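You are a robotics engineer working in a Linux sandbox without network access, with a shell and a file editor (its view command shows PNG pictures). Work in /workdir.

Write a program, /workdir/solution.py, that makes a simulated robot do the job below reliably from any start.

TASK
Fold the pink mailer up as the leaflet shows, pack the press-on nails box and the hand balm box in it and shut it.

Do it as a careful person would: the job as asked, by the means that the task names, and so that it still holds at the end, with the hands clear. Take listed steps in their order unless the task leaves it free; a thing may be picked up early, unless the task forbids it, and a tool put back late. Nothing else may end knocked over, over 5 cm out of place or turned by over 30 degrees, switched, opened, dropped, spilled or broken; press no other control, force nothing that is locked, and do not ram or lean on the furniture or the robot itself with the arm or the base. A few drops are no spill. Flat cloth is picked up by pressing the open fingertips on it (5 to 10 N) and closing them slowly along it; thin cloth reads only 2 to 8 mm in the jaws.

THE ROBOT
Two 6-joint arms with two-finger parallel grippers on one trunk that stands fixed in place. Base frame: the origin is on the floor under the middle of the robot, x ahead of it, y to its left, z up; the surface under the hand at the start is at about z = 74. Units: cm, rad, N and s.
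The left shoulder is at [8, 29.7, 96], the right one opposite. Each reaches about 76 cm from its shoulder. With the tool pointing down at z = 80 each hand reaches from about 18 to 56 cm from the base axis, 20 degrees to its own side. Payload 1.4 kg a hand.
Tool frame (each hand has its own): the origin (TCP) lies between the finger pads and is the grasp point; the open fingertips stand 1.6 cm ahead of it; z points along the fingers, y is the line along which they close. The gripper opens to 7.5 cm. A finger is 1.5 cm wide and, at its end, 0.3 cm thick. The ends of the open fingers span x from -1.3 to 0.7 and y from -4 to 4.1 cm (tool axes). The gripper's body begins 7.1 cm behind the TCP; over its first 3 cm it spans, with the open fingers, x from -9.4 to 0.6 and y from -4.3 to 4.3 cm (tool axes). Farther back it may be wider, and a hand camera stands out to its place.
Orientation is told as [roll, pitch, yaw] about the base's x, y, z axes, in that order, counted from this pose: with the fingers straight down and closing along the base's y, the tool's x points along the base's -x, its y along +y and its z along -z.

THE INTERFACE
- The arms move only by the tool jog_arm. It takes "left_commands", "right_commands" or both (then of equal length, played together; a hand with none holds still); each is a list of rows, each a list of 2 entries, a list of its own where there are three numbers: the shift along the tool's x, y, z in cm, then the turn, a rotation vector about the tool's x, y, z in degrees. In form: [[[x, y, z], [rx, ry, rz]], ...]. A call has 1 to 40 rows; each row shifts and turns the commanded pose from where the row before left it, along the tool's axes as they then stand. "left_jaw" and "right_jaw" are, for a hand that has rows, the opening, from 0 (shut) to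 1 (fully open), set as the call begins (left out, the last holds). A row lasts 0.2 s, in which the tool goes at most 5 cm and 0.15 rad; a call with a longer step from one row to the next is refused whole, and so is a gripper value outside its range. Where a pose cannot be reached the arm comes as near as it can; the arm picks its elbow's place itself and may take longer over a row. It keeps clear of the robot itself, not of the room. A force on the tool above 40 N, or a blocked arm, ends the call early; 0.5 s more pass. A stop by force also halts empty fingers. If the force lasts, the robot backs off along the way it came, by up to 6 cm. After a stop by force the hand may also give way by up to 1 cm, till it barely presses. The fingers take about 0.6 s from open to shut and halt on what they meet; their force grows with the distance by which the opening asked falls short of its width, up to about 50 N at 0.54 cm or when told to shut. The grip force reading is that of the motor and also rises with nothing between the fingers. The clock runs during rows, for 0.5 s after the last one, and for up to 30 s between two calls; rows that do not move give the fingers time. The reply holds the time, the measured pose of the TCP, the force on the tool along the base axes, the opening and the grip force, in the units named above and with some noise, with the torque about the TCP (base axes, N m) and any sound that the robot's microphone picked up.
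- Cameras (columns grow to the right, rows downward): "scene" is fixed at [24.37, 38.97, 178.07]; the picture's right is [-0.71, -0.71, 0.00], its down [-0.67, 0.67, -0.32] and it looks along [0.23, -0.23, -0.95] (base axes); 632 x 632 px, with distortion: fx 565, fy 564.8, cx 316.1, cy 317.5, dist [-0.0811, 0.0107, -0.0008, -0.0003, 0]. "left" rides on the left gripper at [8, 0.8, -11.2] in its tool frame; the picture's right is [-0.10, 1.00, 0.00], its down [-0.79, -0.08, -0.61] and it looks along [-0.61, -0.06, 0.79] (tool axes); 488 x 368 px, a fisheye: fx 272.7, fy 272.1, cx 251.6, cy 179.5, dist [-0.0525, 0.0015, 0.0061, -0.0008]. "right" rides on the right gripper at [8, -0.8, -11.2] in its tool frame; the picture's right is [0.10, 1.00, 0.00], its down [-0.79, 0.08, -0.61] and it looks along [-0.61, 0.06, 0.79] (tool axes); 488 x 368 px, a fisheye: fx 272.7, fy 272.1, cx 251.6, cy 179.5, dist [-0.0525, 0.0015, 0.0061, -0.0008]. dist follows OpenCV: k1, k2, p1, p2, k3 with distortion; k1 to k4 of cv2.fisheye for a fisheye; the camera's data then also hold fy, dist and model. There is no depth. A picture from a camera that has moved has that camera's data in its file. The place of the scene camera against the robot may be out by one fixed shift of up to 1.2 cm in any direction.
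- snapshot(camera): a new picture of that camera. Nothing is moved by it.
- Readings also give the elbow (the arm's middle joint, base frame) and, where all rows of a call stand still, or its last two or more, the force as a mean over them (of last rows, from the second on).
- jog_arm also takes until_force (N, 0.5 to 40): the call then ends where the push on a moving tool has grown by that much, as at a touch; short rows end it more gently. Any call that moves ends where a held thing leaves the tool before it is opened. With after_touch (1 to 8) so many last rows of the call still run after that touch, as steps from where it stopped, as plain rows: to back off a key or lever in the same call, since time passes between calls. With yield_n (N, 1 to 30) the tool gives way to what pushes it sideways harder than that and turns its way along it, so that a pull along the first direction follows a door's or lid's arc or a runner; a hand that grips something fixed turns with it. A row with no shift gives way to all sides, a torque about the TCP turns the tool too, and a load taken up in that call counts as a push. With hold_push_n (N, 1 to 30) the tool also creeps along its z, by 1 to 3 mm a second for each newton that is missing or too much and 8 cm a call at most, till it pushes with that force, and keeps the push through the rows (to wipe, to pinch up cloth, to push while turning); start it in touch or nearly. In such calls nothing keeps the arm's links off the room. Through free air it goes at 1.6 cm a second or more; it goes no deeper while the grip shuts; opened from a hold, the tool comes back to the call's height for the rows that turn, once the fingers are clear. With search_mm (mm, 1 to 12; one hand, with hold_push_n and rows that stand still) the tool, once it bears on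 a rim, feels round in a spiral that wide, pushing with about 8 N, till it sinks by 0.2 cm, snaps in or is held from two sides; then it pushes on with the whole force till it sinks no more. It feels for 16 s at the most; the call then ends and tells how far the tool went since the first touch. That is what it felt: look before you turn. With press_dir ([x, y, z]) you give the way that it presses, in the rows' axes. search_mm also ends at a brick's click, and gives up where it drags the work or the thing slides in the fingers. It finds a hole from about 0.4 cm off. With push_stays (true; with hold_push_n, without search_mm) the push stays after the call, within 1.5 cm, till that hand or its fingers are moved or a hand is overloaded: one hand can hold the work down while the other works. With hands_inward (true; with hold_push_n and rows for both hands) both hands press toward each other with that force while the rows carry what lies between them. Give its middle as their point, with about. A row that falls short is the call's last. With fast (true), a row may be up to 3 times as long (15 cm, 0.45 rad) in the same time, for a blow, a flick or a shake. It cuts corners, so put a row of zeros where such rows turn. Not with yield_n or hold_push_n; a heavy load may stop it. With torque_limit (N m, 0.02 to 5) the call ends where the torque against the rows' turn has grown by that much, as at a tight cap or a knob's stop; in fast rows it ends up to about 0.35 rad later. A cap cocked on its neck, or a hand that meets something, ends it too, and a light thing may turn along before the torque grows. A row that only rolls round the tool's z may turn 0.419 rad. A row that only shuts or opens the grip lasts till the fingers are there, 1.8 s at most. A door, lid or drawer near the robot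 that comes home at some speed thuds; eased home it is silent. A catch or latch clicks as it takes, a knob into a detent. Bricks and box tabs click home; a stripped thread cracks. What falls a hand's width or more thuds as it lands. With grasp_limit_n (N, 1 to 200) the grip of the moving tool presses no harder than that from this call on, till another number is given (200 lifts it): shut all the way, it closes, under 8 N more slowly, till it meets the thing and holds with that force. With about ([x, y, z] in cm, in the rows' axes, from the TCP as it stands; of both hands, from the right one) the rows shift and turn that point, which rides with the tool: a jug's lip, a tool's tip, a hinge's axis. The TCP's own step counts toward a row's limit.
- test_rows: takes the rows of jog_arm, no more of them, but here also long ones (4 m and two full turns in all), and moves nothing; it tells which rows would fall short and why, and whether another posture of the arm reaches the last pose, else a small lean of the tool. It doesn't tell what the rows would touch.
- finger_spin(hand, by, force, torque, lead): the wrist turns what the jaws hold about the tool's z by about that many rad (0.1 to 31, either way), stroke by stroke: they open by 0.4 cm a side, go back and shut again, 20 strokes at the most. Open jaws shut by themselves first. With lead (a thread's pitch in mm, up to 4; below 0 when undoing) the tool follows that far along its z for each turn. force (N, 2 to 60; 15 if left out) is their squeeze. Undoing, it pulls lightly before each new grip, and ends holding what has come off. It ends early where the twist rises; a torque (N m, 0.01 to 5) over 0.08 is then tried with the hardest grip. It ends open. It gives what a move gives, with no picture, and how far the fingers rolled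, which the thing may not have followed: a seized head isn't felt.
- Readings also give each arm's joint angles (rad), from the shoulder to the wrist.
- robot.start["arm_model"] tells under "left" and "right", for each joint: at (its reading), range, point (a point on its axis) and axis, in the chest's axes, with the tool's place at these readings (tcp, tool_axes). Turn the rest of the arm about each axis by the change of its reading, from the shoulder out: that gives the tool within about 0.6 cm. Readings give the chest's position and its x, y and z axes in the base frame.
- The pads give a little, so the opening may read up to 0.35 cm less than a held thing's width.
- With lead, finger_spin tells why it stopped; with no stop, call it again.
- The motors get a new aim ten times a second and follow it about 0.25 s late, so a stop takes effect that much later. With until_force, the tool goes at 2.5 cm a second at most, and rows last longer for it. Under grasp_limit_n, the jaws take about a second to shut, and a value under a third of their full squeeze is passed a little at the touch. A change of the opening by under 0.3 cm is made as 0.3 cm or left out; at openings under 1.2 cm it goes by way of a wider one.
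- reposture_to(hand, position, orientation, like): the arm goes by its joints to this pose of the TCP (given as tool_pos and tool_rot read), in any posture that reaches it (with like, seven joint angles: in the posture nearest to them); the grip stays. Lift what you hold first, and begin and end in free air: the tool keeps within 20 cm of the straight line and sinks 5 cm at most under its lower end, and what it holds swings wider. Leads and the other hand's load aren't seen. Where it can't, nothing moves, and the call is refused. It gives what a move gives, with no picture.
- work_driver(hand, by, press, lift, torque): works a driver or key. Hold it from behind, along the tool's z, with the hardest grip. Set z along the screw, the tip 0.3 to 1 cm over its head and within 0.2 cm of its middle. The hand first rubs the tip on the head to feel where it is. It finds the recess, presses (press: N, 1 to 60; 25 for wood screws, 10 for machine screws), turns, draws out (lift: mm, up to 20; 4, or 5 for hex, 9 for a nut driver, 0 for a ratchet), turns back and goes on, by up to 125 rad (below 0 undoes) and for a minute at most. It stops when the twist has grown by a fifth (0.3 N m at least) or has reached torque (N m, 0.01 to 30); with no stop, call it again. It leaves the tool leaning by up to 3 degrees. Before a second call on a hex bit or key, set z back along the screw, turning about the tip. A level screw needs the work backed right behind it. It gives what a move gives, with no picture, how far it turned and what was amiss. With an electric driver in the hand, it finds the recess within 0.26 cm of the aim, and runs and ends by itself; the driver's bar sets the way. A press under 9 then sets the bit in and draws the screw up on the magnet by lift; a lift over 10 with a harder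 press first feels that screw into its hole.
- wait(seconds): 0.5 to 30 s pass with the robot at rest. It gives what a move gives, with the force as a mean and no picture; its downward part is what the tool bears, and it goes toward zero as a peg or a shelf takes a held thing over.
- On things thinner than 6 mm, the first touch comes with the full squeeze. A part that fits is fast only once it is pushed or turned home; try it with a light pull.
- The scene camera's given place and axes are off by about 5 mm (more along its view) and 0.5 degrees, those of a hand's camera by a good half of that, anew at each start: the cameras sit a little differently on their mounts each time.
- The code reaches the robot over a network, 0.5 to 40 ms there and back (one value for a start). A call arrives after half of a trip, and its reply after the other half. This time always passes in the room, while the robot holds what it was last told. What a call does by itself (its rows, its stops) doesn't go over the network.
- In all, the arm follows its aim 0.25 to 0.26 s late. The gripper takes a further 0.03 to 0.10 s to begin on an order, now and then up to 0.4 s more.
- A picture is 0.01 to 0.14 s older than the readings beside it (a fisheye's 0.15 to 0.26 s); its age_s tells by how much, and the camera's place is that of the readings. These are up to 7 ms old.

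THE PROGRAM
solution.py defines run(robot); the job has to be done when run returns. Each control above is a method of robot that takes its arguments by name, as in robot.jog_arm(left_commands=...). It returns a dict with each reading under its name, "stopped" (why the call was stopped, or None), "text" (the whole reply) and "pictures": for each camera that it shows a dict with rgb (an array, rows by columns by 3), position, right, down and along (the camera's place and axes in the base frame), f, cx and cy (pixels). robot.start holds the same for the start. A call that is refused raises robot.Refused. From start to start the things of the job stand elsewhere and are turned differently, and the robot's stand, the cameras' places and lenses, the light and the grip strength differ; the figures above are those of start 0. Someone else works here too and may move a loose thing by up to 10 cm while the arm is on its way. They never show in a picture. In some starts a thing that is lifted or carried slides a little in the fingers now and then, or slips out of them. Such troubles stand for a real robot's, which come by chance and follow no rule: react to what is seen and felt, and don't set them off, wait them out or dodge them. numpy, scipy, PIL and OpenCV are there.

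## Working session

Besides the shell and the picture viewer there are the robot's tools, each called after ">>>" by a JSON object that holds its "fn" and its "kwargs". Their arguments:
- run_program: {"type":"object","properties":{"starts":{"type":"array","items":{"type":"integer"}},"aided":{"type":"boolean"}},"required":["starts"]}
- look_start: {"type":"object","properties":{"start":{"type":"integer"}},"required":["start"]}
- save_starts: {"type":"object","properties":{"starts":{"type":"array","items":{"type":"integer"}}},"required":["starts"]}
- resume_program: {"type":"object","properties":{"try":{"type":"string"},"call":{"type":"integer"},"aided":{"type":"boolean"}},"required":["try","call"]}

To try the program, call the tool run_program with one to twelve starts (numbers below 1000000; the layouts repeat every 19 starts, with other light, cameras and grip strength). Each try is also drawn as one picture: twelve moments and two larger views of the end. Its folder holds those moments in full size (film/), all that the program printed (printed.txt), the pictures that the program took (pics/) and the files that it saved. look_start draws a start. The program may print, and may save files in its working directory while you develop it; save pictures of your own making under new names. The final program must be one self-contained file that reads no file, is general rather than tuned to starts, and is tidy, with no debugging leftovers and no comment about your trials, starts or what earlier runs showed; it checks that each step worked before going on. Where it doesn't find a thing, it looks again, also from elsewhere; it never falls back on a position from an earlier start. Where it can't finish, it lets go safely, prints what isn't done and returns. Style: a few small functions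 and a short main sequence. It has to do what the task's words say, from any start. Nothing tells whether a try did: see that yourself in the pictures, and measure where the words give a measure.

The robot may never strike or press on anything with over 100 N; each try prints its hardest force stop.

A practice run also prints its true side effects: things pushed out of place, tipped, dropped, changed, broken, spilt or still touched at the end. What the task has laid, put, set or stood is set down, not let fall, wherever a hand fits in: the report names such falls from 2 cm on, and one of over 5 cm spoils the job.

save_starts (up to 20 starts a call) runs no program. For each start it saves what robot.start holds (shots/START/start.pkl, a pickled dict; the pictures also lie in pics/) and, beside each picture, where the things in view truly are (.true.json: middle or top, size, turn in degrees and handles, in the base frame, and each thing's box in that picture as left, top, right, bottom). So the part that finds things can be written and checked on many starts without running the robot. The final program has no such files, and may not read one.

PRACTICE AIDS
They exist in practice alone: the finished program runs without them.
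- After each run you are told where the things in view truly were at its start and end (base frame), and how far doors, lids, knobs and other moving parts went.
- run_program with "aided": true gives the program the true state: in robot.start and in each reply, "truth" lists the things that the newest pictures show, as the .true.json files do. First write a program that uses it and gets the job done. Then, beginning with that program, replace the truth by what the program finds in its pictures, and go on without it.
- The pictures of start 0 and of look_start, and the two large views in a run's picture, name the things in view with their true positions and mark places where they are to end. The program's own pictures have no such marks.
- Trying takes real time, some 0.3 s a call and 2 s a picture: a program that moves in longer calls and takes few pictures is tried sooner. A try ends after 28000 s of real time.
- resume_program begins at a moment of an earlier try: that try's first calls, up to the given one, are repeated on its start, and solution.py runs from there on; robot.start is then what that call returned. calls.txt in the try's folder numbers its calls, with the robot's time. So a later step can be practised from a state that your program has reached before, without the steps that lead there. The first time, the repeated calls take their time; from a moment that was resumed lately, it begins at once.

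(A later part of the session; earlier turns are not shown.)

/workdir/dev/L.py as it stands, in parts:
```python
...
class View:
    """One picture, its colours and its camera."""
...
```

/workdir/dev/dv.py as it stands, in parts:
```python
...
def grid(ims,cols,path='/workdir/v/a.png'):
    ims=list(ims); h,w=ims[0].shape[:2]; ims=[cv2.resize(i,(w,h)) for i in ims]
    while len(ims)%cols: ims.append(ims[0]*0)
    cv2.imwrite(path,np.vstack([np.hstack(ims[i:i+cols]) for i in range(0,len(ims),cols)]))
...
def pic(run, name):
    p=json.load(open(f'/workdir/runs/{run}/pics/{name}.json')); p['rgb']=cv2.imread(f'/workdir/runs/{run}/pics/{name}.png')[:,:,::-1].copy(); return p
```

```bash
cd /workdir/dev; cat p3_model.py p4_see.py p5_eyes.py
```

```text
# ---------------------------------------------------------------- the mailer's die cut
# Mailer axes: x to its right, y toward its lid, z up; the origin is under the middle of its floor.

CARD = 0.3
HALF_LENGTH, HALF_DEPTH, HEIGHT = 9.32, 5.65, 5.81
EAR_HINGE, EAR_LENGTH = 8.98, 5.17
RIM, INNER = 0.67, 5.6
WING_HINGE, LID, TUCK = 8.2, 11.0, 5.1
EAR_OUTLINE = [(0.35, 0), (0.35, 4.77), (0.75, EAR_LENGTH), (4.18, EAR_LENGTH), (5.47, 2.62), (5.62, 0)]
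WING_OUTLINE = [(0.26, 0), (0.7, 1.3), (1.5, 2.4), (2.55, 3.3), (5, 4.8), (8.65, 4.8), (10.34, 0)]


def die_cut():
    """Each panel's parent, hinge frame in that parent, and outline (along the hinge, away from it)."""
    def mirrored(*half):
        return np.vstack([half, np.array(half)[::-1] * [-1, 1]])

    def strip(half, depth):
        return mirrored((half, 0), (half, depth))

    def end_flap(parent, end, hinge, outline):
        return parent, flat_pose(end * hinge, 0, -90 * end, 0), np.array(outline) * [-end, 1]

    panels = {"floor": (None, flat_pose(0, 0, 0, CARD / 2), strip(HALF_LENGTH, 2 * HALF_DEPTH) - [0, HALF_DEPTH]),
              "front": ("floor", flat_pose(0, -HALF_DEPTH, 180, 0), strip(EAR_HINGE, 5.75)),
              "back": ("floor", flat_pose(0, HALF_DEPTH, 0, 0), strip(EAR_HINGE, HEIGHT)),
              "lid": ("back", flat_pose(0, HEIGHT, 0, 0), strip(WING_HINGE, LID)),
              "tuck": ("lid", flat_pose(0, LID, 0, 0), mirrored((7.7, 0), (7.7, 3.2), (7.1, 4.5), (5.8, TUCK)))}
    for side, s in SIDE.items():
        panels[side + " outer"] = "floor", flat_pose(s * HALF_LENGTH, 0, -90 * s, 0), strip(5.82, HEIGHT)
        panels[side + " rim"] = side + " outer", flat_pose(0, HEIGHT, 0, 0), strip(5.38, RIM)
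        panels[side + " inner"] = side + " rim", flat_pose(0, RIM, 0, 0), mirrored((5.38, 0), (5.15, INNER))
        panels[side + " front ear"] = end_flap("front", -s, EAR_HINGE, EAR_OUTLINE)
        panels[side + " back ear"] = end_flap("back", s, EAR_HINGE, EAR_OUTLINE)
        panels[side + " wing"] = end_flap("lid", s, WING_HINGE, WING_OUTLINE)
    return panels


PANELS = die_cut()
FLAT = dict.fromkeys(PANELS, 0.0)
PLACE = ("x", "y", "yaw")


def mailer_frame(shape):
    return flat_pose(*(shape[k] for k in PLACE))


def changed(shape, keys, amounts):
    return {**shape, **{k: shape[k] + a for k, a in zip(keys, amounts)}}


def folded(shape, fold, angle):
    """The shape with one fold at another angle; the tuck flap is square only under a shut lid."""
    return {**shape, fold: angle, **({"tuck": 90 if angle > 80 else 52} if fold == "lid" else {})}


def panel_frames(shape):
    """Where each panel is, for a shape: the mailer's x, y and yaw and the angle of each fold."""
    frames = {None: mailer_frame(shape)}
    for name, (parent, hinge, _) in PANELS.items():
        frames[name] = frames[parent] @ hinge @ pose(turn(X, shape[name]))
    return frames


def along_outline(outline):
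    corners = np.c_[outline, np.zeros(len(outline))]
    return np.vstack([np.linspace(a, b, int(norm(b - a) / 0.6) + 1, endpoint=False)
                      for a, b in zip(corners, np.roll(corners, -1, 0))])


EDGES = {name: along_outline(panel[2]) for name, panel in PANELS.items()}


def mailer_faces(shape, eye):
    """Points round the face of each panel that is turned toward the eye."""
    frames = panel_frames(shape)
    return [apply(frames[n], e + Z * CARD / 2 * np.sign((eye - frames[n][:3, 3]) @ frames[n][:3, 2])) for n, e in EDGES.items()]


# ---------------------------------------------------------------- pictures

COLOURS = {"grey": (0.03, -0.05), "wood": (0.16, -0.29), "pink": (0.3, -0.01), "red": (0.9, 0.05),
           "purple": (0.25, 0.3), "green": (-0.25, -0.18), "teal": (-0.45, 0.05), "blue": (-0.3, 0.4)}
CELL = 0.4
GRID = np.stack(np.meshgrid(np.arange(-10, 100, CELL), np.arange(-70, 80, CELL), 0), -1)[:, :, 0]


def cells(points):
    return (np.asarray(points)[..., :2] - GRID[0, 0, :2]) / CELL


def best_match(evidence, outlines_at, yaws):
    """Slide and turn a figure over a map of evidence. Returns the share of it that is borne out, its x, y and yaw."""
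    found = []
    for yaw in yaws:
        outlines = [outline[:, :2] / CELL for outline in outlines_at(yaw)]
        low, high = np.vstack(outlines).min(0), np.vstack(outlines).max(0)
        figure = np.zeros((high - low + 2).astype(int)[::-1], np.float32)
        for outline in outlines:
            cv2.fillPoly(figure, [np.round(outline - low).astype(np.int32)], 1)
        _, score, _, corner = cv2.minMaxLoc(cv2.matchTemplate(evidence, figure / figure.sum(), cv2.TM_CCORR))
        found.append((score, *((corner - low) * CELL + GRID[0, 0, :2]), yaw))
    return max(found)


def colour_masks(rgb, level):
    """Sort the pixels by hue (log red and log blue over green), allowing for the camera's colour cast."""
    hue = level[..., [0, 2]] - level[..., [1]]
    lit, known = rgb.max(2) > 45, np.array(list(COLOURS.values()), np.float32)
    for _ in range(2):
        label = np.argmin([((hue - c) ** 2).sum(2) for c in known], 0)
        casts = [np.median(hue[lit & (label == k)] - known[k], 0) for k in range(3) if (lit & (label == k)).sum() > 2000]
        hue = hue - np.sum(casts, 0) / 3
    return {name: np.where(lit, label, 0) == k for k, name in enumerate(COLOURS)}


def opened(mask, size):
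    return cv2.morphologyEx(mask.astype(np.uint8), cv2.MORPH_OPEN, np.ones((size, size), np.uint8)) > 0


def distance_to(mask):
    return cv2.distanceTransform((~mask).astype(np.uint8), cv2.DIST_L2, cv2.DIST_MASK_PRECISE)


def sample(image, pixels):
    return map_coordinates(image, [pixels[..., 1], pixels[..., 0]], output=float, order=1, mode="nearest")


def largest(mask):
    _, labels, stats, _ = cv2.connectedComponentsWithStats(mask.astype(np.uint8))
    return labels == 1 + np.argmax(np.r_[stats[1:, cv2.CC_STAT_AREA], 0])


def camera_frame(picture):
    axes = np.array([picture[k] for k in ("right", "down", "along")]).T
    return pose(Rotation.from_matrix(axes).as_matrix(), picture["position"])


class View:
    """One picture, its colours and its camera."""

    def __init__(self, picture):
        self.picture = picture
        self.frame = camera_frame(picture)
        level = np.log(cv2.GaussianBlur(picture["rgb"].astype(np.float32), (0, 0), 0.8) + 8)
        self.masks = colour_masks(picture["rgb"], level)
        self.masks["wood"] &= level[..., 0] > np.percentile(level[..., 0], 85) - 0.7
        bright = np.median(level[..., 1][self.masks["wood"] | self.masks["pink"]])
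        self.masks["white"] = self.masks["grey"] & (level[..., 2] > bright - 0.05)
        self.masks["black"] = self.masks["grey"] & (level[..., 1] < bright - 1.0)
        self.gradient = np.hypot(cv2.Sobel(level[..., 1], -1, 1, 0), cv2.Sobel(level[..., 1], -1, 0, 1))

    def pixels(self, points, frame=None):
        p, k = self.picture, self.picture["dist"]
        x, y, z = np.moveaxis(apply(inv(self.frame if frame is None else frame), points), -1, 0)
        r = np.hypot(x, y) + 1e-9
        t = np.arctan2(r, z) if p["model"] == "fisheye" else r / z
        scale = t * np.polyval([*(k if p["model"] == "fisheye" else k[:2])[::-1], 1], np.minimum(t * t, 2.5)) / r
        return np.stack([x * scale * p["f"] + p["cx"], y * scale * p["fy"] + p["cy"]], -1)

    def from_above(self, image, z=TABLE):
        """The image laid out over the cells of GRID, as if all that it shows were at height z."""
        pixels = self.pixels(GRID + z * Z).astype(np.float32)
        return cv2.remap(image.astype(np.float32), pixels, None, cv2.INTER_LINEAR)

    def draw(self, faces, frame=None, line=cv2.FILLED):
        image = np.zeros(self.picture["rgb"].shape[:2], np.uint8)
        for face in faces:
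            cv2.drawContours(image, [np.round(self.pixels(face, frame)).astype(np.int32)], 0, 1, line)
        return image > 0


class Outline:
    """The border of one colour in a view, as a signed distance, and where nothing hides that border."""

    def __init__(self, view, inside, outside):
        self.view, self.inside = view, opened(inside, 3)
        hidden = np.pad(opened(~self.inside & ~opened(outside, 3), 5)[1:-1, 1:-1], 1, constant_values=True)
        self.outside = ~self.inside & ~hidden
        self.distance = cv2.GaussianBlur(np.minimum(distance_to(self.inside), 99) - np.minimum(distance_to(self.outside), 99), (0, 0), 1)
        self.clear = distance_to(hidden)
        self.contrast = np.clip(view.gradient - 0.15, 0, 0.5) * (self.distance < 3)

    def visible_border(self, faces, frame):
        pixels = self.view.pixels(np.vstack(faces), frame)
        drawn = ~opened(~self.view.draw(faces, frame), 5)
        return (sample(distance_to(~drawn), pixels) < 2) & (sample(self.clear, pixels) > 3)

    def agreement(self, faces):
        """How well faces cover the colour and their edges the contrasts in it."""
        drawn, edges = self.view.draw(faces), self.view.draw(faces, line=3)
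        return self.contrast[edges].sum() + (self.inside[drawn].sum() - self.outside[drawn].sum()) / 10


def card_outline(view):
    return Outline(view, view.masks["pink"], view.masks["wood"])


def fit(outlines, scene_of, spread):
    """Fit numbers (each zero, give or take its spread) so that scene_of(numbers), a list of (faces, camera frame),
    lies on the outlines. Returns the numbers and how far each border point still misses, in pixels."""
    def misses(numbers):
        return np.concatenate([sample(o.distance, o.view.pixels(np.vstack(faces)[pick], frame))
                               for o, pick, (faces, frame) in zip(outlines, picks, scene_of(numbers))])

    spread, z = np.asarray(spread, float), np.zeros(len(spread))
    for tolerance in (12, 6, 3, 1.5, 1.5):
        picks = [o.visible_border(*seen) for o, seen in zip(outlines, scene_of(z * spread))]
        z = least_squares(lambda z: np.r_[soften(misses(z * spread), tolerance), 3 * z], z, max_nfev=8).x
    return z * spread, np.abs(misses(z * spread))


def soften(misses, tolerance):
    return np.sign(misses) * tolerance * np.sqrt(np.log1p((misses / tolerance) ** 2))


def nudged(T, numbers):
    """T turned about its own origin by three numbers and shifted by three more."""
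    return pose(turn(numbers[:3]) @ T[:3, :3], T[:3, 3] + numbers[3:6])


def fingertip_shift(view, tool):
    """How far a hand's camera sits from its given place (tool axes), judged by the open fingertips."""
    tips, seen = np.array([[0.6, -3.98, 1.6], [0.6, 3.98, 1.6]]), []
    for x, y in view.pixels(apply(tool, tips)).astype(int):
        patch = cv2.GaussianBlur(view.picture["rgb"][y - 25:y + 35, x - 35:x + 35, 0], (0, 0), 0.8)
        patch = cv2.resize(patch, None, fx=4, fy=4, interpolation=cv2.INTER_CUBIC)
        rows, columns = np.nonzero(largest(opened(patch <= np.percentile(patch, [5, 60]) @ [0.6, 0.4], 9)))
        seen.append([x - 35 + (columns[rows < rows.min() + 8].mean() - 1.5) / 4, y - 25 + (rows.min() - 1.5) / 4])
    return least_squares(lambda shift: (view.pixels(apply(tool, tips - shift)) - seen).ravel(), np.zeros(3)).x


class Eyes:
    """The three cameras, with what has been learnt about their true places."""

    def __init__(self, robot, arms):
        self.robot, self.arms = robot, arms
        self.mount = {h: inv(arms.read_pose(h)) @ camera_frame(robot.start["pictures"][h]) for h in HANDS}
        self.shift = {h: np.zeros(3) for h in HANDS}
        self.scene_error = np.zeros(6)

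    def raw(self, camera):
        return View(self.robot.snapshot(camera=camera)["pictures"][camera])

    def look(self, camera):
        view = self.raw(camera)
        if camera == "scene":
            view.frame = nudged(view.frame, self.scene_error)
        else:
            q = inverse(camera, view.frame @ inv(self.mount[camera])) + self.arms.offset[camera]
            view.frame = forward(camera, q) @ pose(p=self.shift[camera]) @ self.mount[camera]
        return view

    def sightings(self, hand, views, shape):
        """For each usable view of the flat blank: the joint readings and the hand's true pose."""
        tools = [view.frame @ inv(self.mount[hand]) for view in views]
        self.shift[hand] = np.clip(np.median(list(map(fingertip_shift, views, tools)), 0), -0.7, 0.7)
        mount, found = pose(p=self.shift[hand]) @ self.mount[hand], []
        for view, tool in zip(views, tools):
            faces = mailer_faces(shape, view.frame[:3, 3])
            error, misses = fit([card_outline(view)], lambda e: [(faces, nudged(tool, e) @ mount)], [4, 4, 4, 1.5, 1.5, 1])
            if (misses < 1.5).sum() > max(80, 0.7 * len(misses)):
                found.append((inverse(hand, tool), nudged(tool, error)))
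        return found

    def calibrate(self, views, shape):
        """Learn the joint offsets and the scene camera's error from the flat blank. False if it was not seen well."""
        seen = {hand: self.sightings(hand, views[hand], shape) for hand in views}
        if any(len(seen[hand]) < len(views[hand]) for hand in views):
            return False

        def errors(numbers):
            moved = mailer_frame(changed(shape, PLACE, numbers[:3])) @ inv(mailer_frame(shape))
            parts = [numbers[:3]]
            for hand, offset in zip(seen, numbers[3:].reshape(-1, 6)):
                parts.append(offset / [0.7, 1.2, 1.5, 3, 1.5, 4])
                for q, tool in seen[hand]:
                    miss = inv(forward(hand, q + offset)) @ moved @ tool
                    parts += [turn_vector(miss[:3, :3]) / 0.3, miss[:3, 3] / 0.1]
            return np.concatenate(parts)

        numbers = least_squares(errors, np.zeros(3 + 6 * len(seen))).x
        self.arms.set_offsets(dict(zip(seen, numbers[3:].reshape(-1, 6))))
        shape.update(changed(shape, PLACE, numbers[:3]))
        view = self.raw("scene")
        faces = mailer_faces(shape, view.frame[:3, 3])
        self.scene_error = fit([card_outline(view)], lambda e: [(faces, nudged(view.frame, e))], [0.5] * 3 + [0.8] * 3)[0]
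        return True
```

```bash
cd /workdir/dev; cat p7_fold.py
```

```text
# ---------------------------------------------------------------- folding

FREE_EDGES = {"front": ((-2.9, -11.4, 0), -X),
              **{f"{side} {panel}": ((s * x, y, 0), -Y) for side, s in SIDE.items()
                 for panel, x, y in (("inner", 21.4, 0), ("outer", 21.4, 0), ("back ear", 14.15, 8.2))}}


class Crease:
    """Poses of an open hand that straddles a crease, given by where its outer fingertip is."""

    def __init__(self, job, panel, lean, back, opening):
        point, camera = FREE_EDGES[panel]
        self.panel, self.lean, self.back, self.opening = panel, lean, back, opening
        self.frame = panel_frames({**job.shape, panel: 0})[panel]
        inward = inv(self.frame) @ mailer_frame(job.shape)
        self.camera = X * np.sign(inward[0, :3] @ camera)
        self.along, self.length, _ = apply(inward, point)
        self.finger = TIP - self.camera[0] * opening / 2 * Y

    def at(self, angle, radius):
        lean = np.interp(angle, (10, 80), np.broadcast_to(self.lean, 2))
        axes = turn(X, -self.back) @ aim(-Z * cos(lean) - self.camera * sin(lean), self.camera)
        return self.frame @ pose(axes, turn(X, angle) @ [self.along, radius, -CARD / 2] - axes @ self.finger)

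    def way(self, angle):
        return self.frame[:3, :3] @ turn(X, angle) @ Z

    def swung(self, T, angle):
        return self.frame @ pose(turn(X, angle)) @ inv(self.frame) @ T


def nip_edge(job, panel, tilts):
    """Pinch a flat panel between its edge and the card behind its crease and tip it up, so that a gap stays under its edge."""
    def room(choice):
        crease = Crease(job, panel, choice[1], tilt, OPEN)
        return min(8, job.arms.room(choice[0], *(crease.swung(crease.at(0, crease.length), a) for a in (0, 42))))

    def tip_up(angles, grip):
        path = [pushing(hand, crease.swung(start, a), -16 * Z, crease.finger * [1, -min(a / 8, 0.8), 1]) for a in angles]
        return job.go(hand, path, 0, grasp_limit_n=grip)

    across, tilt = FREE_EDGES[panel][0][0], next(tilts) + (panel == "front")
    hand, lean = max([(h, lean) for h in HANDS[::-1 if across > 0 else 1] for lean in (10, 18, 26)], key=room)
    crease, other = Crease(job, panel, lean, tilt, OPEN), OTHER[hand]
    aside = job.lookout(other, 0 if SIDE[hand] * across > -5 else 16)
    job.travel({hand: raised(crease.at(0, crease.length + 0.4), 2.5), other: aside}, {hand: OPEN})
    job.arms.wait(0.5)
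    if job.track([hand]) > 0.35:
        crease = Crease(job, panel, lean, tilt, OPEN)
        start = crease.at(0, crease.length + 0.4)
        job.go(hand, [raised(start, 2.5)] * 2 + landing(hand, start, 16))
        tipped = tip_up((0.3, 0.6, 0.9, 1.2, 5, 8), 7.9) and tip_up((13, 19, 25, 32, 39, 39.5, 40), 12)
        held = tipped and job.arms.opening(hand) > (3 if panel == "front" else crease.length - 0.9)
        job.go(hand, [crease.swung(start, 38)] * 2 + [raised(crease.swung(start, 25), 4)], OPEN, grasp_limit_n=200)
        if held:
            job.shape[panel] = 14
            return True
    job.inspect()
    settle_blank(job, 3.5)
    return False


def lift_edge(job, panel):
    insist(f"the {panel} panel would not lift", 15, nip_edge, job, panel, cycle((1.3, 1.3, 2.4, 0.3, 3.3)))


def pin(job, hand, axes, point, force, jaw=OPEN):
    pinned = job.tip(axes, point)
    job.travel({hand: raised(pinned, 2)}, {hand: jaw})
    job.go(hand, landing(hand, pinned, force))


def fold_over(job, hand, crease, force, limit):
    """Slip a finger under a lifted panel, press the panel over to an angle and let it spring back."""
    length, first, rest = crease.length, max(0, job.shape[crease.panel] - 30), 0.62 * limit - 10
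    bite = 0.8 + 0.13 * length
    job.travel({hand: crease.at(first + 80 / length, length + 1.1)}, {hand: crease.opening})
    job.go(hand, [crease.at(first + rise / length, length + beyond)
                  for rise, beyond in ((33, 0.9), (17, 0.8), (17, 0.1), (22, -bite / 3), (33, -2 * bite / 3))])
    angles = [a for a in (15, *np.linspace(35, limit, limit // 22), limit) if a > first + 10]
    job.sweep(hand, [(crease.at(a, length - bite), force * crease.way(np.clip(a - 10, 70, 150))) for a in angles], crease.finger)
    job.arms.wait(3.5)
    job.shape[crease.panel] = rest
    job.go(hand, [crease.at(a, length - bite) for a in np.linspace(limit, 0.65 * rest, 6)] + [crease.at(0.65 * rest, length + 2)])


def stands(job, panel):
    """Whether a panel that was folded over has sprung back to upright. If it still lies flat, its edge is lifted anew."""
    job.inspect(panel)
    if job.shape[panel] < 13:
        lift_edge(job, panel)
    return job.shape[panel] > 82


def fold_front(job):
    pin(job, "right", leaning(37, 0), (7.7, 5, CARD), 19)
    fold_over(job, "left", Crease(job, "front", 30, 8, OPEN), 4.5, 164)
    job.shape.update({side + " front ear": -35 for side in HANDS})
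    return stands(job, "front")


def fold_back_ear(job, hand):
    if hand == "left":
        pin(job, "right", leaning(28, -30), (5.5, 7, CARD), 9)
    else:
        pin(job, "left", leaning(12, -100), (-6, 15, CARD), 9)
    fold_over(job, hand, Crease(job, hand + " back ear", 15, 35, 4), 1, 173)
    return stands(job, hand + " back ear")


def hold_front(job, hand, along, press):
    """Pinch the standing front wall and bear down on it."""
    job.travel({hand: job.tip(leaning(32, 90 - 90 * SIDE[hand]), (along * SIDE[hand], -HALF_DEPTH, 3.5))}, {hand: 3.5})
    if job.pinch(hand):
        job.go(hand, [pushing(hand, job.arms.where(hand), -press * Z)])
    return job.holds_card(hand)


def swing_flap(job, hand, panel, height, lean, force, first, *angles):
    """Turn an upright flap right round with one finger and pinch it to its wall, so that it springs back to square.
    Returns the width of that pinch."""
    def at(angle, gap=4.5):
        radius = np.interp(abs(angle), (20, 90, 120, 177), (3.4, 3.1, 2.6, 2))
        point = height * np.sign(frame[2, 0]), radius * cos(angle), radius * sin(angle)
        axes = leaning(lean, job.shape["yaw"] + 90 - 90 * SIDE[hand] + np.interp(angle, (70, 130), (twist, 3)))
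        return pose(axes, apply(frame, point) - axes @ (TIP + gap / 2 * Y * np.sign(axes[:, 1] @ frame[:3, 2])))

    frame, twist, away = panel_frames({**job.shape, panel: 0})[panel], 6, pose(p=-(3 + 3.5 * cos(lean)) * Z)
    while twist < 24 and job.arms.room(hand, at(first) @ away, at(20), at(70) @ away) < 8:
        twist += 2
    job.travel({hand: at(first) @ away}, {hand: 4.5})
    job.go(hand, [at(first)])
    job.sweep(hand, [(at(a), force * frame[:3, :3] @ turn(X, a - 5) @ Z) for a in (*angles, 78, 101, 124)], tolerance=0.8)
    job.go(hand, [pushing(hand, at(177, 0), -0.5 * force * frame[:3, 1])], 0, hold=2)
    job.arms.wait(3.5)
    width = job.arms.opening(hand)
    job.go(hand, [at(angle) for angle in (120, 105, 90, 70)] + [at(70) @ away], 4.5)
    return width


def swung_in(job, panel, width):
    """Whether a flap is folded: two layers were pinched or, where the pinch was too shallow to tell, it looks square."""
    if 0.35 < width < 1.15:
        job.shape[panel] = 99
        job.inspect()
        return True
    job.inspect(panel)
    return 0.27 < width < 1.15 and job.shape[panel] > 80


def fold_front_ear(job, hand):
    panel, other = hand + " front ear", OTHER[hand]
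    width = swing_flap(job, hand, panel, 3.35, 32, 1, -95, -14, 9, 32, 55) if hold_front(job, other, 6.2, 3) else 0
    job.release(other, 3)
    return swung_in(job, panel, width)


def swing_held(job, hand, panel, angle, push=0, press=0):
    """Turn a panel that a hand holds to an angle, pushing along the way and pressing down (N)."""
    hinge, start = panel_frames(job.shape)[panel], job.arms.where(hand)
    path = [hinge @ pose(turn(X, a)) @ inv(hinge) @ start for a in np.linspace(0, angle - job.shape[panel], 12)]
    job.go(hand, [pushing(hand, T, push * unit(np.cross(hinge[:3, 0], (T - hinge)[:3, 3])) - press * Z) for T in path[1:]])
    job.shape[panel] = angle


def raise_back(job):
    """Turn the back wall up by its left ear, as far as one grip allows. True if it is upright; the ear is then still held."""
    ear = panel_frames({**job.shape, "left back ear": 92})["left back ear"]
    grip = pose(leaning(-8, job.shape["yaw"] - 90), apply(ear, (3.6, 3.4, 0)))
    job.travel({"left": raised(grip, 6.5)}, {"left": 4})
    pin(job, "right", leaning(30, 0), (4.3, 0, CARD), 14, 0)
    job.go("left", [grip])
    if job.pinch("left"):
        swing = min(65, 81 - job.shape["back"])
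        swing_held(job, "left", "back", job.shape["back"] + swing, push=2.5)
        if job.shape["back"] > 77:
            job.watch("right", "back")
        if swing + 88.5 - job.shape["back"] < 71:
            swing_held(job, "left", "back", 88.5, press=4)
            return True
        job.arms.wait(3)
    if job.holds_card("left"):
        swing_held(job, "left", "back", 0.63 * job.shape["back"] - 10)
    job.release("left", 2.5)
    job.go("left", [job.arms.where("left") @ pose(p=-6 * Z)])
    job.inspect("back")
    return False


def back_stands(job, hand):
    """Look with a hand's camera whether the back wall is upright; a locked side wall keeps it so."""
    job.watch(hand, None if job.shape["left rim"] else "back")
    return 84 < job.shape["back"] < 91.5


def hold_side(job, hand):
    """Take the mailer over by pinching one side, which keeps the back wall up and the mailer from turning."""
    if not back_stands(job, hand):
        job.release("left", 3.5)
        job.inspect("back")
        insist("the back wall would not stand", 6, raise_back, job)
    grip = job.tip(leaning(35, -90), (8.6 * SIDE[hand], 0.8, 0.9))
    job.travel({hand: raised(grip, 6.5)}, {hand: 4.5})
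    job.go(hand, [raised(grip, 1), grip], speed=10)
    job.release(OTHER[hand] if job.pinch(hand) else hand, 3.5)
    return job.holds_card(hand)


def carry(job, hand, x, y):
    """Slide the mailer, held by one side, to a place square to the robot. True if it is there and still held."""
    if not job.holds_card(hand):
        insist(f"the mailer's {hand} side could not be held", 3, hold_side, job, hand)
    if not back_stands(job, OTHER[hand]):
        job.release(hand, 3.5)
        return False
    start = job.arms.where(hand)
    end = flat_pose(x, y, -88) @ inv(mailer_frame(job.shape)) @ start
    job.go(hand, [start, raised(start, 0.4), raised(end, 0.4), end, raised(end, -0.3)], speed=10)
    end = job.arms.where(hand)
    job.go(hand, [pushing(hand, end, -6 * Z, apply(inv(end), (x, y, TABLE)))])
    job.shape.update(x=x, y=y, yaw=-88)
    job.watch(OTHER[hand])
    return job.holds_card(hand) and norm((job.shape["x"] - x, job.shape["y"] - y)) < 2


def roll_side(job, hand):
    """Push a side flap upright, roll the hand about its outer fingertip so that the inner one breaks the rim's crease,
    and pinch the doubled wall flat near its foot. True if it is between the fingers."""
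    def at(out, up, roll, lean=33):
        return job.tip(turn(Y, s * roll) @ leaning(lean, -90), (s * (HALF_LENGTH + out), -0.4, up), -s * gap / 2)

    def press_on(T, push, press):
        job.arms.move({hand: [job.push(hand, T, (-s * push, 0, -press))], other: [job.push(other, held, (s * push, 0, -6))]}, 10)

    s, gap, other = SIDE[hand], 3.3, OTHER[hand]
    held = job.arms.where(other)
    job.travel({hand: at(14, 4, 45, 10)}, {hand: gap})
    job.go(hand, [at(7, 5.2, 50, 20), at(2, 5.1, 50)], speed=10)
    for roll, push, press in ((50, 4.5, 1.5), (35, 4.5, 3), (18, 3.5, 4.5), (0, 2.5, 5.5)):
        press_on(at(0, 5.1, roll), push, press)
    if job.place_of(hand)[2] < 6.2:
        press_on(at(0.4, 2.8, 0), 0, 3)
        job.arms.wait(3)
        for _ in range(4):
            job.go(hand, [pushing(hand, job.tip(leaning(24, -90), (s * (HALF_LENGTH - 1), -1.2, 1.4)), -2 * Z)], gap)
            if job.pinch(hand) and job.arms.opening(hand) > 0.65:
                return True
            if job.arms.opening(hand) < 1:
                break
    job.release(hand, gap)
    job.go(hand, [raised(job.arms.where(hand), 7 - job.place_of(hand)[2]), at(7, 6, 50, 20), at(14, 4, 45, 10)])
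    return False


def seat_tabs(job, hand):
    """Ease the pinch on a doubled wall and draw it down. True once its tabs have clicked into their slots."""
    start = job.arms.where(hand)
    for grip in (7.9, 10, 6, 12):
        job.go(hand, [job.arms.where(hand)], 0, hold=1, grasp_limit_n=grip)
        for press in (9, 13, 17, 21):
            job.go(hand, [pushing(hand, start, -press * Z)], speed=8)
            if "click" in job.arms.heard:
                job.go(hand, [pose(start[:3, :3], job.arms.where(hand)[:3, 3])], 0, grasp_limit_n=200)
                return True
        job.release(hand, 2)
        job.go(hand, [start])
        job.pinch(hand)
    return False


def fold_side(job, hand, y):
    outer, other = hand + " outer", OTHER[hand]
    insist("the mailer could not be moved", 4, carry, job, other, 38.5, y)
    if job.shape[outer] < 25:
        fold_over(job, hand, Crease(job, outer, (10, 28), 35, 4), 1, 94)
        job.watch(hand, outer)
    job.arms.heard = ""
    if job.shape[outer] < 25 or not roll_side(job, hand):
        return False
    if not seat_tabs(job, hand):
        raise Trouble(f"the {hand} wall's tabs would not click home")
    job.shape.update({f"{hand} {panel}": 90 for panel in ("outer", "rim", "inner", "front ear", "back ear")}, front=90, back=90)
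    job.release(other, 3.5)
    return True


def fold_mailer(job):
    set_out_blank(job)
    for panel in ("right inner", "right back ear", "left inner", "left back ear", "front"):
        lift_edge(job, panel)
    job.inspect()
    insist("the front wall would not stand", 4, fold_front, job)
    for hand in HANDS:
        insist(f"the {hand} front ear would not fold in", 4, fold_front_ear, job, hand)
    for hand in HANDS:
        insist(f"the {hand} back ear would not fold in", 4, fold_back_ear, job, hand)
    insist("the back wall would not stand", 6, raise_back, job)
    for hand, y in (("left", job.shape["y"]), ("right", min(job.shape["y"] + 3, 23))):
        insist(f"the {hand} wall would not fold", 5, fold_side, job, hand, y)
    insist("the mailer could not be moved", 4, carry, job, "right", 34, 15)
    job.release("right", 3.5)
    job.inspect()
```

```bash
cd /workdir/dev; cat p9_shut.py; cat aid.py e8.py e10.py rs.py; ls ../runs/076_start111/pics | tail -30; cat ../runs/076_start111/printed.txt
```

```text
# ---------------------------------------------------------------- shutting

def twist_wing(job, hand):
    """Take a wing from above and turn it well forward, so that it stays half folded. True if it was held throughout."""
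    panel, away = hand + " wing", pose(p=-7 * Z)
    axes = leaning(39, job.shape["yaw"] + 90 - SIDE[hand] * (90 + job.shape[panel]))
    grip = pose(axes, apply(panel_frames(job.shape)[panel], (-6.4 * SIDE[hand], 2.8, 0)) - axes @ TIP)
    job.travel({hand: grip @ away}, {hand: 4.5})
    job.go(hand, [grip])
    if job.pinch(hand):
        swing_held(job, hand, panel, 108)
        job.arms.wait(3)
        swing_held(job, hand, panel, 62)
    held = job.holds_card(hand)
    job.release(hand, 4.5)
    job.go(hand, [job.arms.where(hand) @ away, grip @ away])
    return held


def fold_wing(job, hand):
    panel, other = hand + " wing", OTHER[hand]
    ready = hold_front(job, other, 3.5, 14) and twist_wing(job, hand)
    width = swing_flap(job, hand, panel, 4, 56, 2.5, 32) if ready else 0
    job.release(other, 3)
    return swung_in(job, panel, width)


def bend_tuck(job):
    """Take the tuck flap from the right and twist it over, leaning the lid back to spare the wrist."""
    def at(angle):
        axes = aim((-cos(22), -sin(22), 0), -Y)
        lid = np.interp(angle, (45, 102), (job.shape["lid"], -25))
        return panel_frames({**job.shape, "lid": lid, "tuck": angle})["tuck"] @ pose(axes, (5.2, 2.6, 0) - axes @ TIP)

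    away, bent = pose(p=-10 * Z), False
    if hold_front(job, "left", 2.5, 12):
        job.travel({"right": job.tip(leaning(56, 0), (17, 4, 11))}, {"right": 6})
        job.go("right", [at(0) @ away, at(0) @ away, at(0)])
        if job.pinch("right"):
            job.go("right", [at(angle) for angle in range(0, 103, 17)])
            job.arms.wait(3.5)
            bent = job.holds_card("right") and norm(turn_vector((inv(at(102)) @ job.arms.where("right"))[:3, :3])) < 15
            job.go("right", [at(angle) for angle in (80, 65, 50)])
            job.shape["tuck"] = 52
        job.release("right", 3)
        job.go("right", [job.arms.where("right") @ away])
    job.release("left", 3)
    job.inspect()
    return bent


def fork(job, y, z, pitch, press=3, side=0.0):
    """The left hand astride the lid's edge: one fingertip for the tuck flap, one for the lid."""
    return pushing("left", job.tip(turn(X, pitch) @ leaning(28, 180), (0, y, z), side), -press * Z, TIP + side * Y)


def tuck_in(job):
    """Lower the fork until the tuck flap is bent under the lid, then swing the two down as one, behind the front wall."""
    edge = HALF_DEPTH - LID * sin(job.shape["lid"])
    job.go("left", [raised(job.arms.where("left"), 12), fork(job, edge + 0.9, 23, 0, 0)], 6)
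    for y, z, pitch, gap in ((edge + 0.9, 20.4, -9, 6), (edge - 3.5, 16.5, -20, 6), (2.5, 14, -20, 6), (2.4, 10.1, -20, 5.2)):
        job.go("left", [fork(job, y, z, pitch)], gap, speed=6)
    job.go("left", [pushing("left", job.arms.where("left"), -5 * Z)], 4.7)
    _, y, z = job.place_of("left", -2.35)
    job.shape["lid"] = np.degrees(np.arctan2(HALF_DEPTH - y, z - 6)) - 19
    swing_held(job, "left", "lid", 75, press=3)


def close_lid(job):
    """Tuck the lid in and press it home. True if it stays shut."""
    job.go("right", [job.lookout("right", 6)])
    tuck_in(job)
    radius = norm(job.place_of("left", 2.35) - (0, HALF_DEPTH, 6))
    for lid, pitch, gap, press in ((76, 15, 5.2, 3), (80, 5, 6.2, 3), (91, -4, 6.2, 4), (91, -4, 6.2, 9)):
        job.go("left", [fork(job, HALF_DEPTH - radius * sin(lid), 6.1 + radius * cos(lid), pitch, press, gap / 2)], gap, speed=6)
    job.arms.wait(3.5)
    job.shape.update(lid=90, tuck=90)
    job.go("left", [job.arms.where("left"), fork(job, 0, 20, 0, 0)], speed=6)
    job.go("left", [raised(job.lookout("left"), 9)])
    job.inspect("lid")
    return job.shape["lid"] > 72


def shut_mailer(job):
    for hand in HANDS:
        insist(f"the {hand} wing would not fold in", 4, fold_wing, job, hand)
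    insist("the tuck flap would not bend", 3, bend_tuck, job)
    insist("the lid would not stay shut", 3, close_lid, job)


# ---------------------------------------------------------------- main sequence

def let_go(job):
    """Open both hands and draw them back from whatever they touch."""
    for hand in HANDS:
        job.release(hand, min(OPEN, job.arms.opening(hand) + 2.5))
        job.go(hand, [job.arms.where(hand) @ pose(p=-8 * Z)], speed=8)


def run(robot):
    job = Job(robot)
    to_do = {"folded": fold_mailer, "packed": pack_boxes, "shut": shut_mailer}
    try:
        for name, stage in list(to_do.items()):
            stage(job)
            del to_do[name]
        print("The mailer is folded, packed and shut.")
    except (Trouble, robot.Refused) as trouble:
        let_go(job)
        print(f"The mailer is not {', not '.join(to_do)}: {trouble}.")

import builtins, pickle, copy, sys, traceback
OUT = open("out.txt", "w") if "robot_dev" not in sys.modules else sys.stdout
def print(*a, **k):
    builtins.print(*a, file=OUT, flush=True, **k)
np.set_printoptions(precision=2, suppress=True, linewidth=200)
SHORT = {"front wall": "F", "back wall": "B", "right outer wall": "Ro", "left outer wall": "Lo", "right wall top": "Rt", "left wall top": "Lt",
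         "right inner wall": "Ri", "left inner wall": "Li", "right front ear": "RF", "left front ear": "LF", "right back ear": "RB", "left back ear": "LB",
         "lid": "lid", "left lid wing": "Lw", "right lid wing": "Rw", "tuck flap": "T"}
def truth(r):
    ang, M, info = {}, None, None
    for t in r.get("truth") or []:
        if t["name"] == "pink mailer":
            M = flat_pose(*t["centre"][:2], t["yaw"]); info = (t["centre"], t["yaw"], t["tilt"])
        elif "now" in t:
            ang[SHORT[t["name"][12:]]] = t["now"]
    return M, ang, info
class Spy:
    """Logs every call with its reply."""
    def __init__(self, robot):
        self._robot, self.log, self.start, self.Refused, self.arms, self.tag, self.extra = robot, [], robot.start, robot.Refused, None, "", None
    def __getattr__(self, name):
        def call(**kw):
            f = sys._getframe(1); names = []
            while f and f.f_code.co_name != "run":
                names.append(f.f_code.co_name); f = f.f_back
            r = getattr(self._robot, name)(**kw)
            a = self.arms
            st = copy.deepcopy({k: v for k, v in vars(a).items() if k not in ("robot", "reply", "heard")}) if a else None
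            self.log.append(dict(tag=self.tag or ">".join([n for n in names[::-1] if n[0] != "<" and n not in ("play", "steps", "insist", "logged", "move", "go")][1:4]), name=name, r=r, arms=st, extra=copy.deepcopy(self.extra()) if self.extra else None))
            if r.get("stopped") or "out of reach" in r.get("text", ""):
                print("!! call", len(self.log), r.get("stopped"), [(k, r[k]) for k in r if "reach" in k])
            for line in r.get("text", "").split("\n"):
                if any(w in line for w in ("click", "sound", "hear", "thud")): print("   SOUND at call", len(self.log), line)
            return r
        return call
    def save(self):
        for e in self.log:
            for p in e["r"].get("pictures", {}).values():
                if "rgb" in p: p["jpg"] = cv2.imencode(".jpg", np.ascontiguousarray(p.pop("rgb")), [cv2.IMWRITE_JPEG_QUALITY, 88])[1]
        pickle.dump(self.log, open("log.pkl", "wb"))
def begin(robot, run=None, n=0):
    spy = Spy(robot)
    if run:
        old = pickle.load(open(f"/workdir/runs/{run}/log.pkl", "rb"))[:n]
        spy.start = [e["r"] for e in old if "left_tool_pos" in e["r"]][-1]
        spy.log = [dict(e, r={k: v for k, v in e["r"].items() if k != "pictures"}) for e in old]
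    spy.arms = g = Arms(spy)
    if run: vars(g).update(copy.deepcopy(old[-1]["arms"]))
    return g
def state(g, tag, cams=("scene",)):
    A = {}; M = I = None
    g.robot.tag = tag
    for c in cams:
        m, ang, info = truth(g.robot.snapshot(camera=c)); A.update(ang)
        if m is not None: M, I = m, info
    g.robot.tag = ""
    print("##", len(g.robot.log), f"t={g.reply['time_s']}", tag, I, " ".join(f"{k}={A[k]:.0f}" for k in SHORT.values() if k in A and abs(A[k]) > 0.6))
    return M, A
def show(g, s, tag=""):
    M, C = g.where(s), g.goal[s]
    print("  ", len(g.robot.log), tag, s[0], "goal", C[:3, 3].round(1), "err", (M[:3, 3] - C[:3, 3]).round(2), "dq", (inverse(s, M) - inverse(s, C)).round(1), "F", g.reply[s + "_ft_force"], "w", g.opening(s))
def begin(robot, run=None, n=0):
    spy = Spy(robot)
    if run:
        old = pickle.load(open(f"/workdir/runs/{run}/log.pkl", "rb"))
        spy.start = pickle.load(open(f"/workdir/runs/{run}/start.pkl", "rb"))
    pickle.dump(spy.start, open("start.pkl", "wb"))
    job = Job(spy); spy.arms = job.arms
    spy.extra = lambda: ({k: v for k, v in vars(job).items() if k not in ("arms", "eyes")}, {k: v for k, v in vars(job.eyes).items() if k not in ("arms", "robot")})
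    if run:
        spy.log = [dict(e, r={k: v for k, v in e["r"].items() if k != "pictures"}) for e in old[:n]]
        job.arms.reply = [e["r"] for e in old[:n] if "left_tool_pos" in e["r"]][-1]
        vars(job.arms).update(copy.deepcopy(old[n - 1]["arms"]))
        vars(job).update(old[n - 1]["extra"][0]); vars(job.eyes).update(old[n - 1]["extra"][1])
    return job
def mark(job, tag):
    """A point to resume from."""
    spy = job.arms.robot
    spy.log[-1]["extra"] = copy.deepcopy(spy.extra()); spy.log[-1]["arms"] = copy.deepcopy({k: v for k, v in vars(job.arms).items() if k not in ("robot", "reply", "heard")})
    A = {}; I = None
    for e in spy.log[::-1]:
        if e["name"] != "snapshot":
            if A: break
            continue
        _, ang, info = truth(e["r"]); A = {**ang, **A}; I = I or info
    print("@@", len(spy.log), f"t={job.arms.reply['time_s']}", tag, "| est", " ".join(f"{job.shape[k]:.1f}" for k in PLACE), " ".join(f"{k}={job.shape[NAME[k]]:.0f}" for k in A if abs(job.shape[NAME[k]] - A[k]) > 8 or k == "B" and A[k] > 1), "| true", I, " ".join(f"{k}={A[k]:.0f}" for k in SHORT.values() if k in A and abs(A[k]) > 0.6))
NAME={"F":"front","B":"back","lid":"lid","T":"tuck"}
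for c_,s_ in (("L","left"),("R","right")):
    NAME.update({c_+"o":s_+" outer",c_+"t":s_+" rim",c_+"i":s_+" inner",c_+"F":s_+" front ear",c_+"B":s_+" back ear",c_+"w":s_+" wing"})
def felt(g, h, tip=TIP):
    q = inverse(h, g.where(h))
    tau = np.radians(inverse(h, g.sent[h]) - inverse(h, g.read_pose(h)) - JOINT_LAG * g.drive[h] + JOINT_SAG) * JOINT_STIFFNESS
    J = np.array([(apply(forward(h, q + dq), tip) - apply(forward(h, q - dq), tip)) / np.radians(200) for dq in np.eye(6)])
    wgt = 1 / (JOINT_LAG * JOINT_STIFFNESS)
    return np.linalg.lstsq(J * wgt[:, None], tau * wgt, rcond=None)[0]
def probe(job, h, c, panel, tag=""):
    g = job.arms; W = g.where(h); f = c.finger * [1, g.opening(h) / 2 / abs(c.finger[1]), 1]
    _, A, I = truth(g.robot.snapshot(camera=h))
    print("  ", len(g.robot.log), h[0], panel, tag, "out", (apply(inv(c.frame) @ W, f) + Z * CARD / 2)[1:], "in", (apply(inv(c.frame) @ W, f * [1, -1, 1]) + Z * CARD / 2)[1:], "F", (c.frame[:3, :3].T @ felt(g, h, f)).round(0)[1:],
          "w", g.opening(h), g.reply[h + "_finger_force"], [v for k, v in A.items() if NAME[k] == panel], I and I[0][:2])
TRACE = True
def trace(job, h, tip=TIP, tag=""):
    if not TRACE and "lead" in tag: return
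    g = job.arms; _, A, I = truth(g.robot.snapshot(camera=h)); old = getattr(g.robot, "_last", None) if "_last" in vars(g.robot) else {}
    print("    .", len(g.robot.log), h[0], apply(inv(mailer_frame(job.shape)) @ g.where(h), tip).round(1), tag, " ".join(f"{k}={v:.0f}" for k, v in A.items() if abs(v - old.get(k, 0)) > 1.5), I and (*I[0], *I[1:]) if I and I != old.get("I") else "")
    g.robot._last = {**old, **{k: v for k, v in A.items() if abs(v - old.get(k, 0)) > 1.5}, "I": I or old.get("I")}
def boxes(job, box, camera, score, misses):
    t = [t for t in job.arms.robot.log[-1]["r"].get("truth") or [] if t["name"] == box.name]
    print("   box", len(job.arms.robot.log), camera, box.colour, f"{score:.2f} {(misses < 2.5).mean():.2f}", box.frame[:3, 3].round(1), round(turn_vector(box.frame[:3, :3])[2]) % 180, "| true", t and (t[0]["centre"], t[0]["yaw"] % 180, t[0]["tilt"]))

_insist = insist
def insist(problem, tries, step, *arguments):
    def logged(*a):
        ok = step(*a)
        mark(a[0], ("ok " if ok else "FAIL ") + step.__name__ + " " + " ".join(getattr(x, "colour", str(x) if isinstance(x, str) else "") for x in a[1:]))
        return ok
    return _insist(problem, tries, logged, *arguments)
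_see_box = see_box
def see_box(job, box, camera):
    ok = _see_box(job, box, camera)
    t = [t for t in job.arms.robot.log[-1]["r"].get("truth") or [] if t["name"] == box.name]
    if not ok or t and (norm(box.frame[:2, 3] - t[0]["centre"][:2]) > 1.3) or not t:
        print("   box", len(job.arms.robot.log), camera, box.colour, ok, box.frame is not None and (box.frame[:3, 3].round(1), round(turn_vector(box.frame[:3, :3])[2]) % 180), "| true", t and (t[0]["centre"], t[0]["yaw"] % 180, t[0]["tilt"]))
    return ok
main = run
def play(robot, steps, *resume):
    job = begin(robot, *resume)
    try:
        steps(job)
        print("DONE")
    except Trouble as e:
        print("TROUBLE", e); let_go(job)
    except Exception:
        print(traceback.format_exc()[-900:])
    finally:
        job.arms.robot.save()

def traced(job, *names):
    """Trace after every go() made inside the named functions."""
    go = job.go
    def wrapped(hand, *a, **k):
        r = go(hand, *a, **k)
        stack = [f.name for f in traceback.extract_stack()]
        if any(n in stack for n in names) and "travel" not in stack:
            w = job.arms.opening(hand)
            tip = min((TIP + s * w / 2 * Y for s in (-1, 1)), key=lambda t: apply(job.arms.where(hand), t)[0])
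            trace(job, hand, tip, f"w{w}")
        return r
    Job.go = staticmethod(wrapped)

def traced_roll(job):
    move = job.arms.move
    def wrapped(paths, *a, **k):
        r = move(paths, *a, **k)
        stack = [f.name for f in traceback.extract_stack()]
        if "press_on" in stack or "roll_side" in stack and "pinch" in stack:
            hand = list(paths)[0]; s = SIDE[hand]; W = inv(mailer_frame(job.shape)) @ job.arms.where(hand); p = apply(W, TIP - s * job.arms.opening(hand) / 2 * Y)
            A = truth(job.arms.robot.snapshot(camera=hand))[1]; c = hand[0].upper()
            print(f" ~{s * p[0] - HALF_LENGTH:.1f},{p[2]:.1f}/{np.degrees(np.arctan2(-s*W[0,2],-W[2,2])):.0f}:", *(round(A.get(c + k, -1)) for k in "oti"), end="\n" if "pinch" in stack else "")
        return r
    Arms.move = staticmethod(wrapped)

def key_of(r):
    return (r["time_s"], *r["left_tool_pos"]) if "time_s" in r else (0, *list(r["pictures"].values())[0]["position"])
def resumed(robot):
    """The (run, call) that this resume starts from, by the index that rs.py writes."""
    index = pickle.load(open("/workdir/dev/resume.pkl", "rb"))
    return index[min(index, key=lambda k: norm(np.subtract(k, key_of(robot.start))))]


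def steps(job):
    if "robot_dev" not in sys.modules: traced(job, "fold_wing", "close_lid"); traced_roll(job)
    fold_mailer(job)
    pack_boxes(job)
    shut_mailer(job)


def run(robot):
    play(robot, steps)


def steps(job):
    if "robot_dev" not in sys.modules: traced_roll(job)
    for hand, y in (("left", job.shape["y"]), ("right", min(job.shape["y"] + 3, 23))):
        insist(f"the {hand} wall would not fold", 5, fold_side, job, hand, y)


def run(robot):
    play(robot, steps, *resumed(robot))
"""rs.py RUN:n ... : index of resume points for resumed(robot)"""
import robot_dev
from L import *
index={}
for a in sys.argv[1:]:
    run,n=a.split(':'); r=pickle.load(open(f'/workdir/runs/{run}/log.pkl','rb'))[int(n)-1]['r']; index[key_of(r)]=(run,int(n)); print(a,key_of(r))
pickle.dump(index,open('resume.pkl','wb'))
386_right.json
386_right.png
390_scene.json
390_scene.png
391_left.json
391_left.png
398_scene.json
398_scene.png
399_left.json
399_left.png
400_right.json
400_right.png
401_right.json
401_right.png
404_scene.json
404_scene.png
405_right.json
405_right.png
408_scene.json
408_scene.png
409_right.json
409_right.png
412_scene.json
412_scene.png
413_right.json
413_right.png
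416_scene.json
416_scene.png
417_right.json
417_right.png
The mailer is not packed, not shut: the press-on nails box was not found.
```

```bash
cd /workdir/dev; cat > q1.py <<'E'
from dv import *
R='076_start111'
ims=[]
for n in ('401_right','404_scene','405_right','399_left'):
    p=pic(R,n); v=View(p)
    ims.append(p['rgb'][:,:,::-1].copy())
    m=np.zeros_like(ims[-1])
    for k,c in dict(pink=(200,160,255),purple=(255,0,160),white=(255,255,255),red=(0,0,255),wood=(60,140,180),grey=(100,100,100),blue=(255,0,0),green=(0,200,0)).items():
        if k!='white': m[v.masks[k]]=c
    m[v.masks['white']]=255
    ims.append(m)
grid(ims,4)
E
python3 q1.py; sed -n '386,420p' ../runs/076_start111/calls.txt | cut -c1-140
```

```text
386 473.6 s jog_arm
387 474.3 s jog_arm
388 475.2 s jog_arm
389 476.8 s jog_arm
390 477.6 s reposture_to
```

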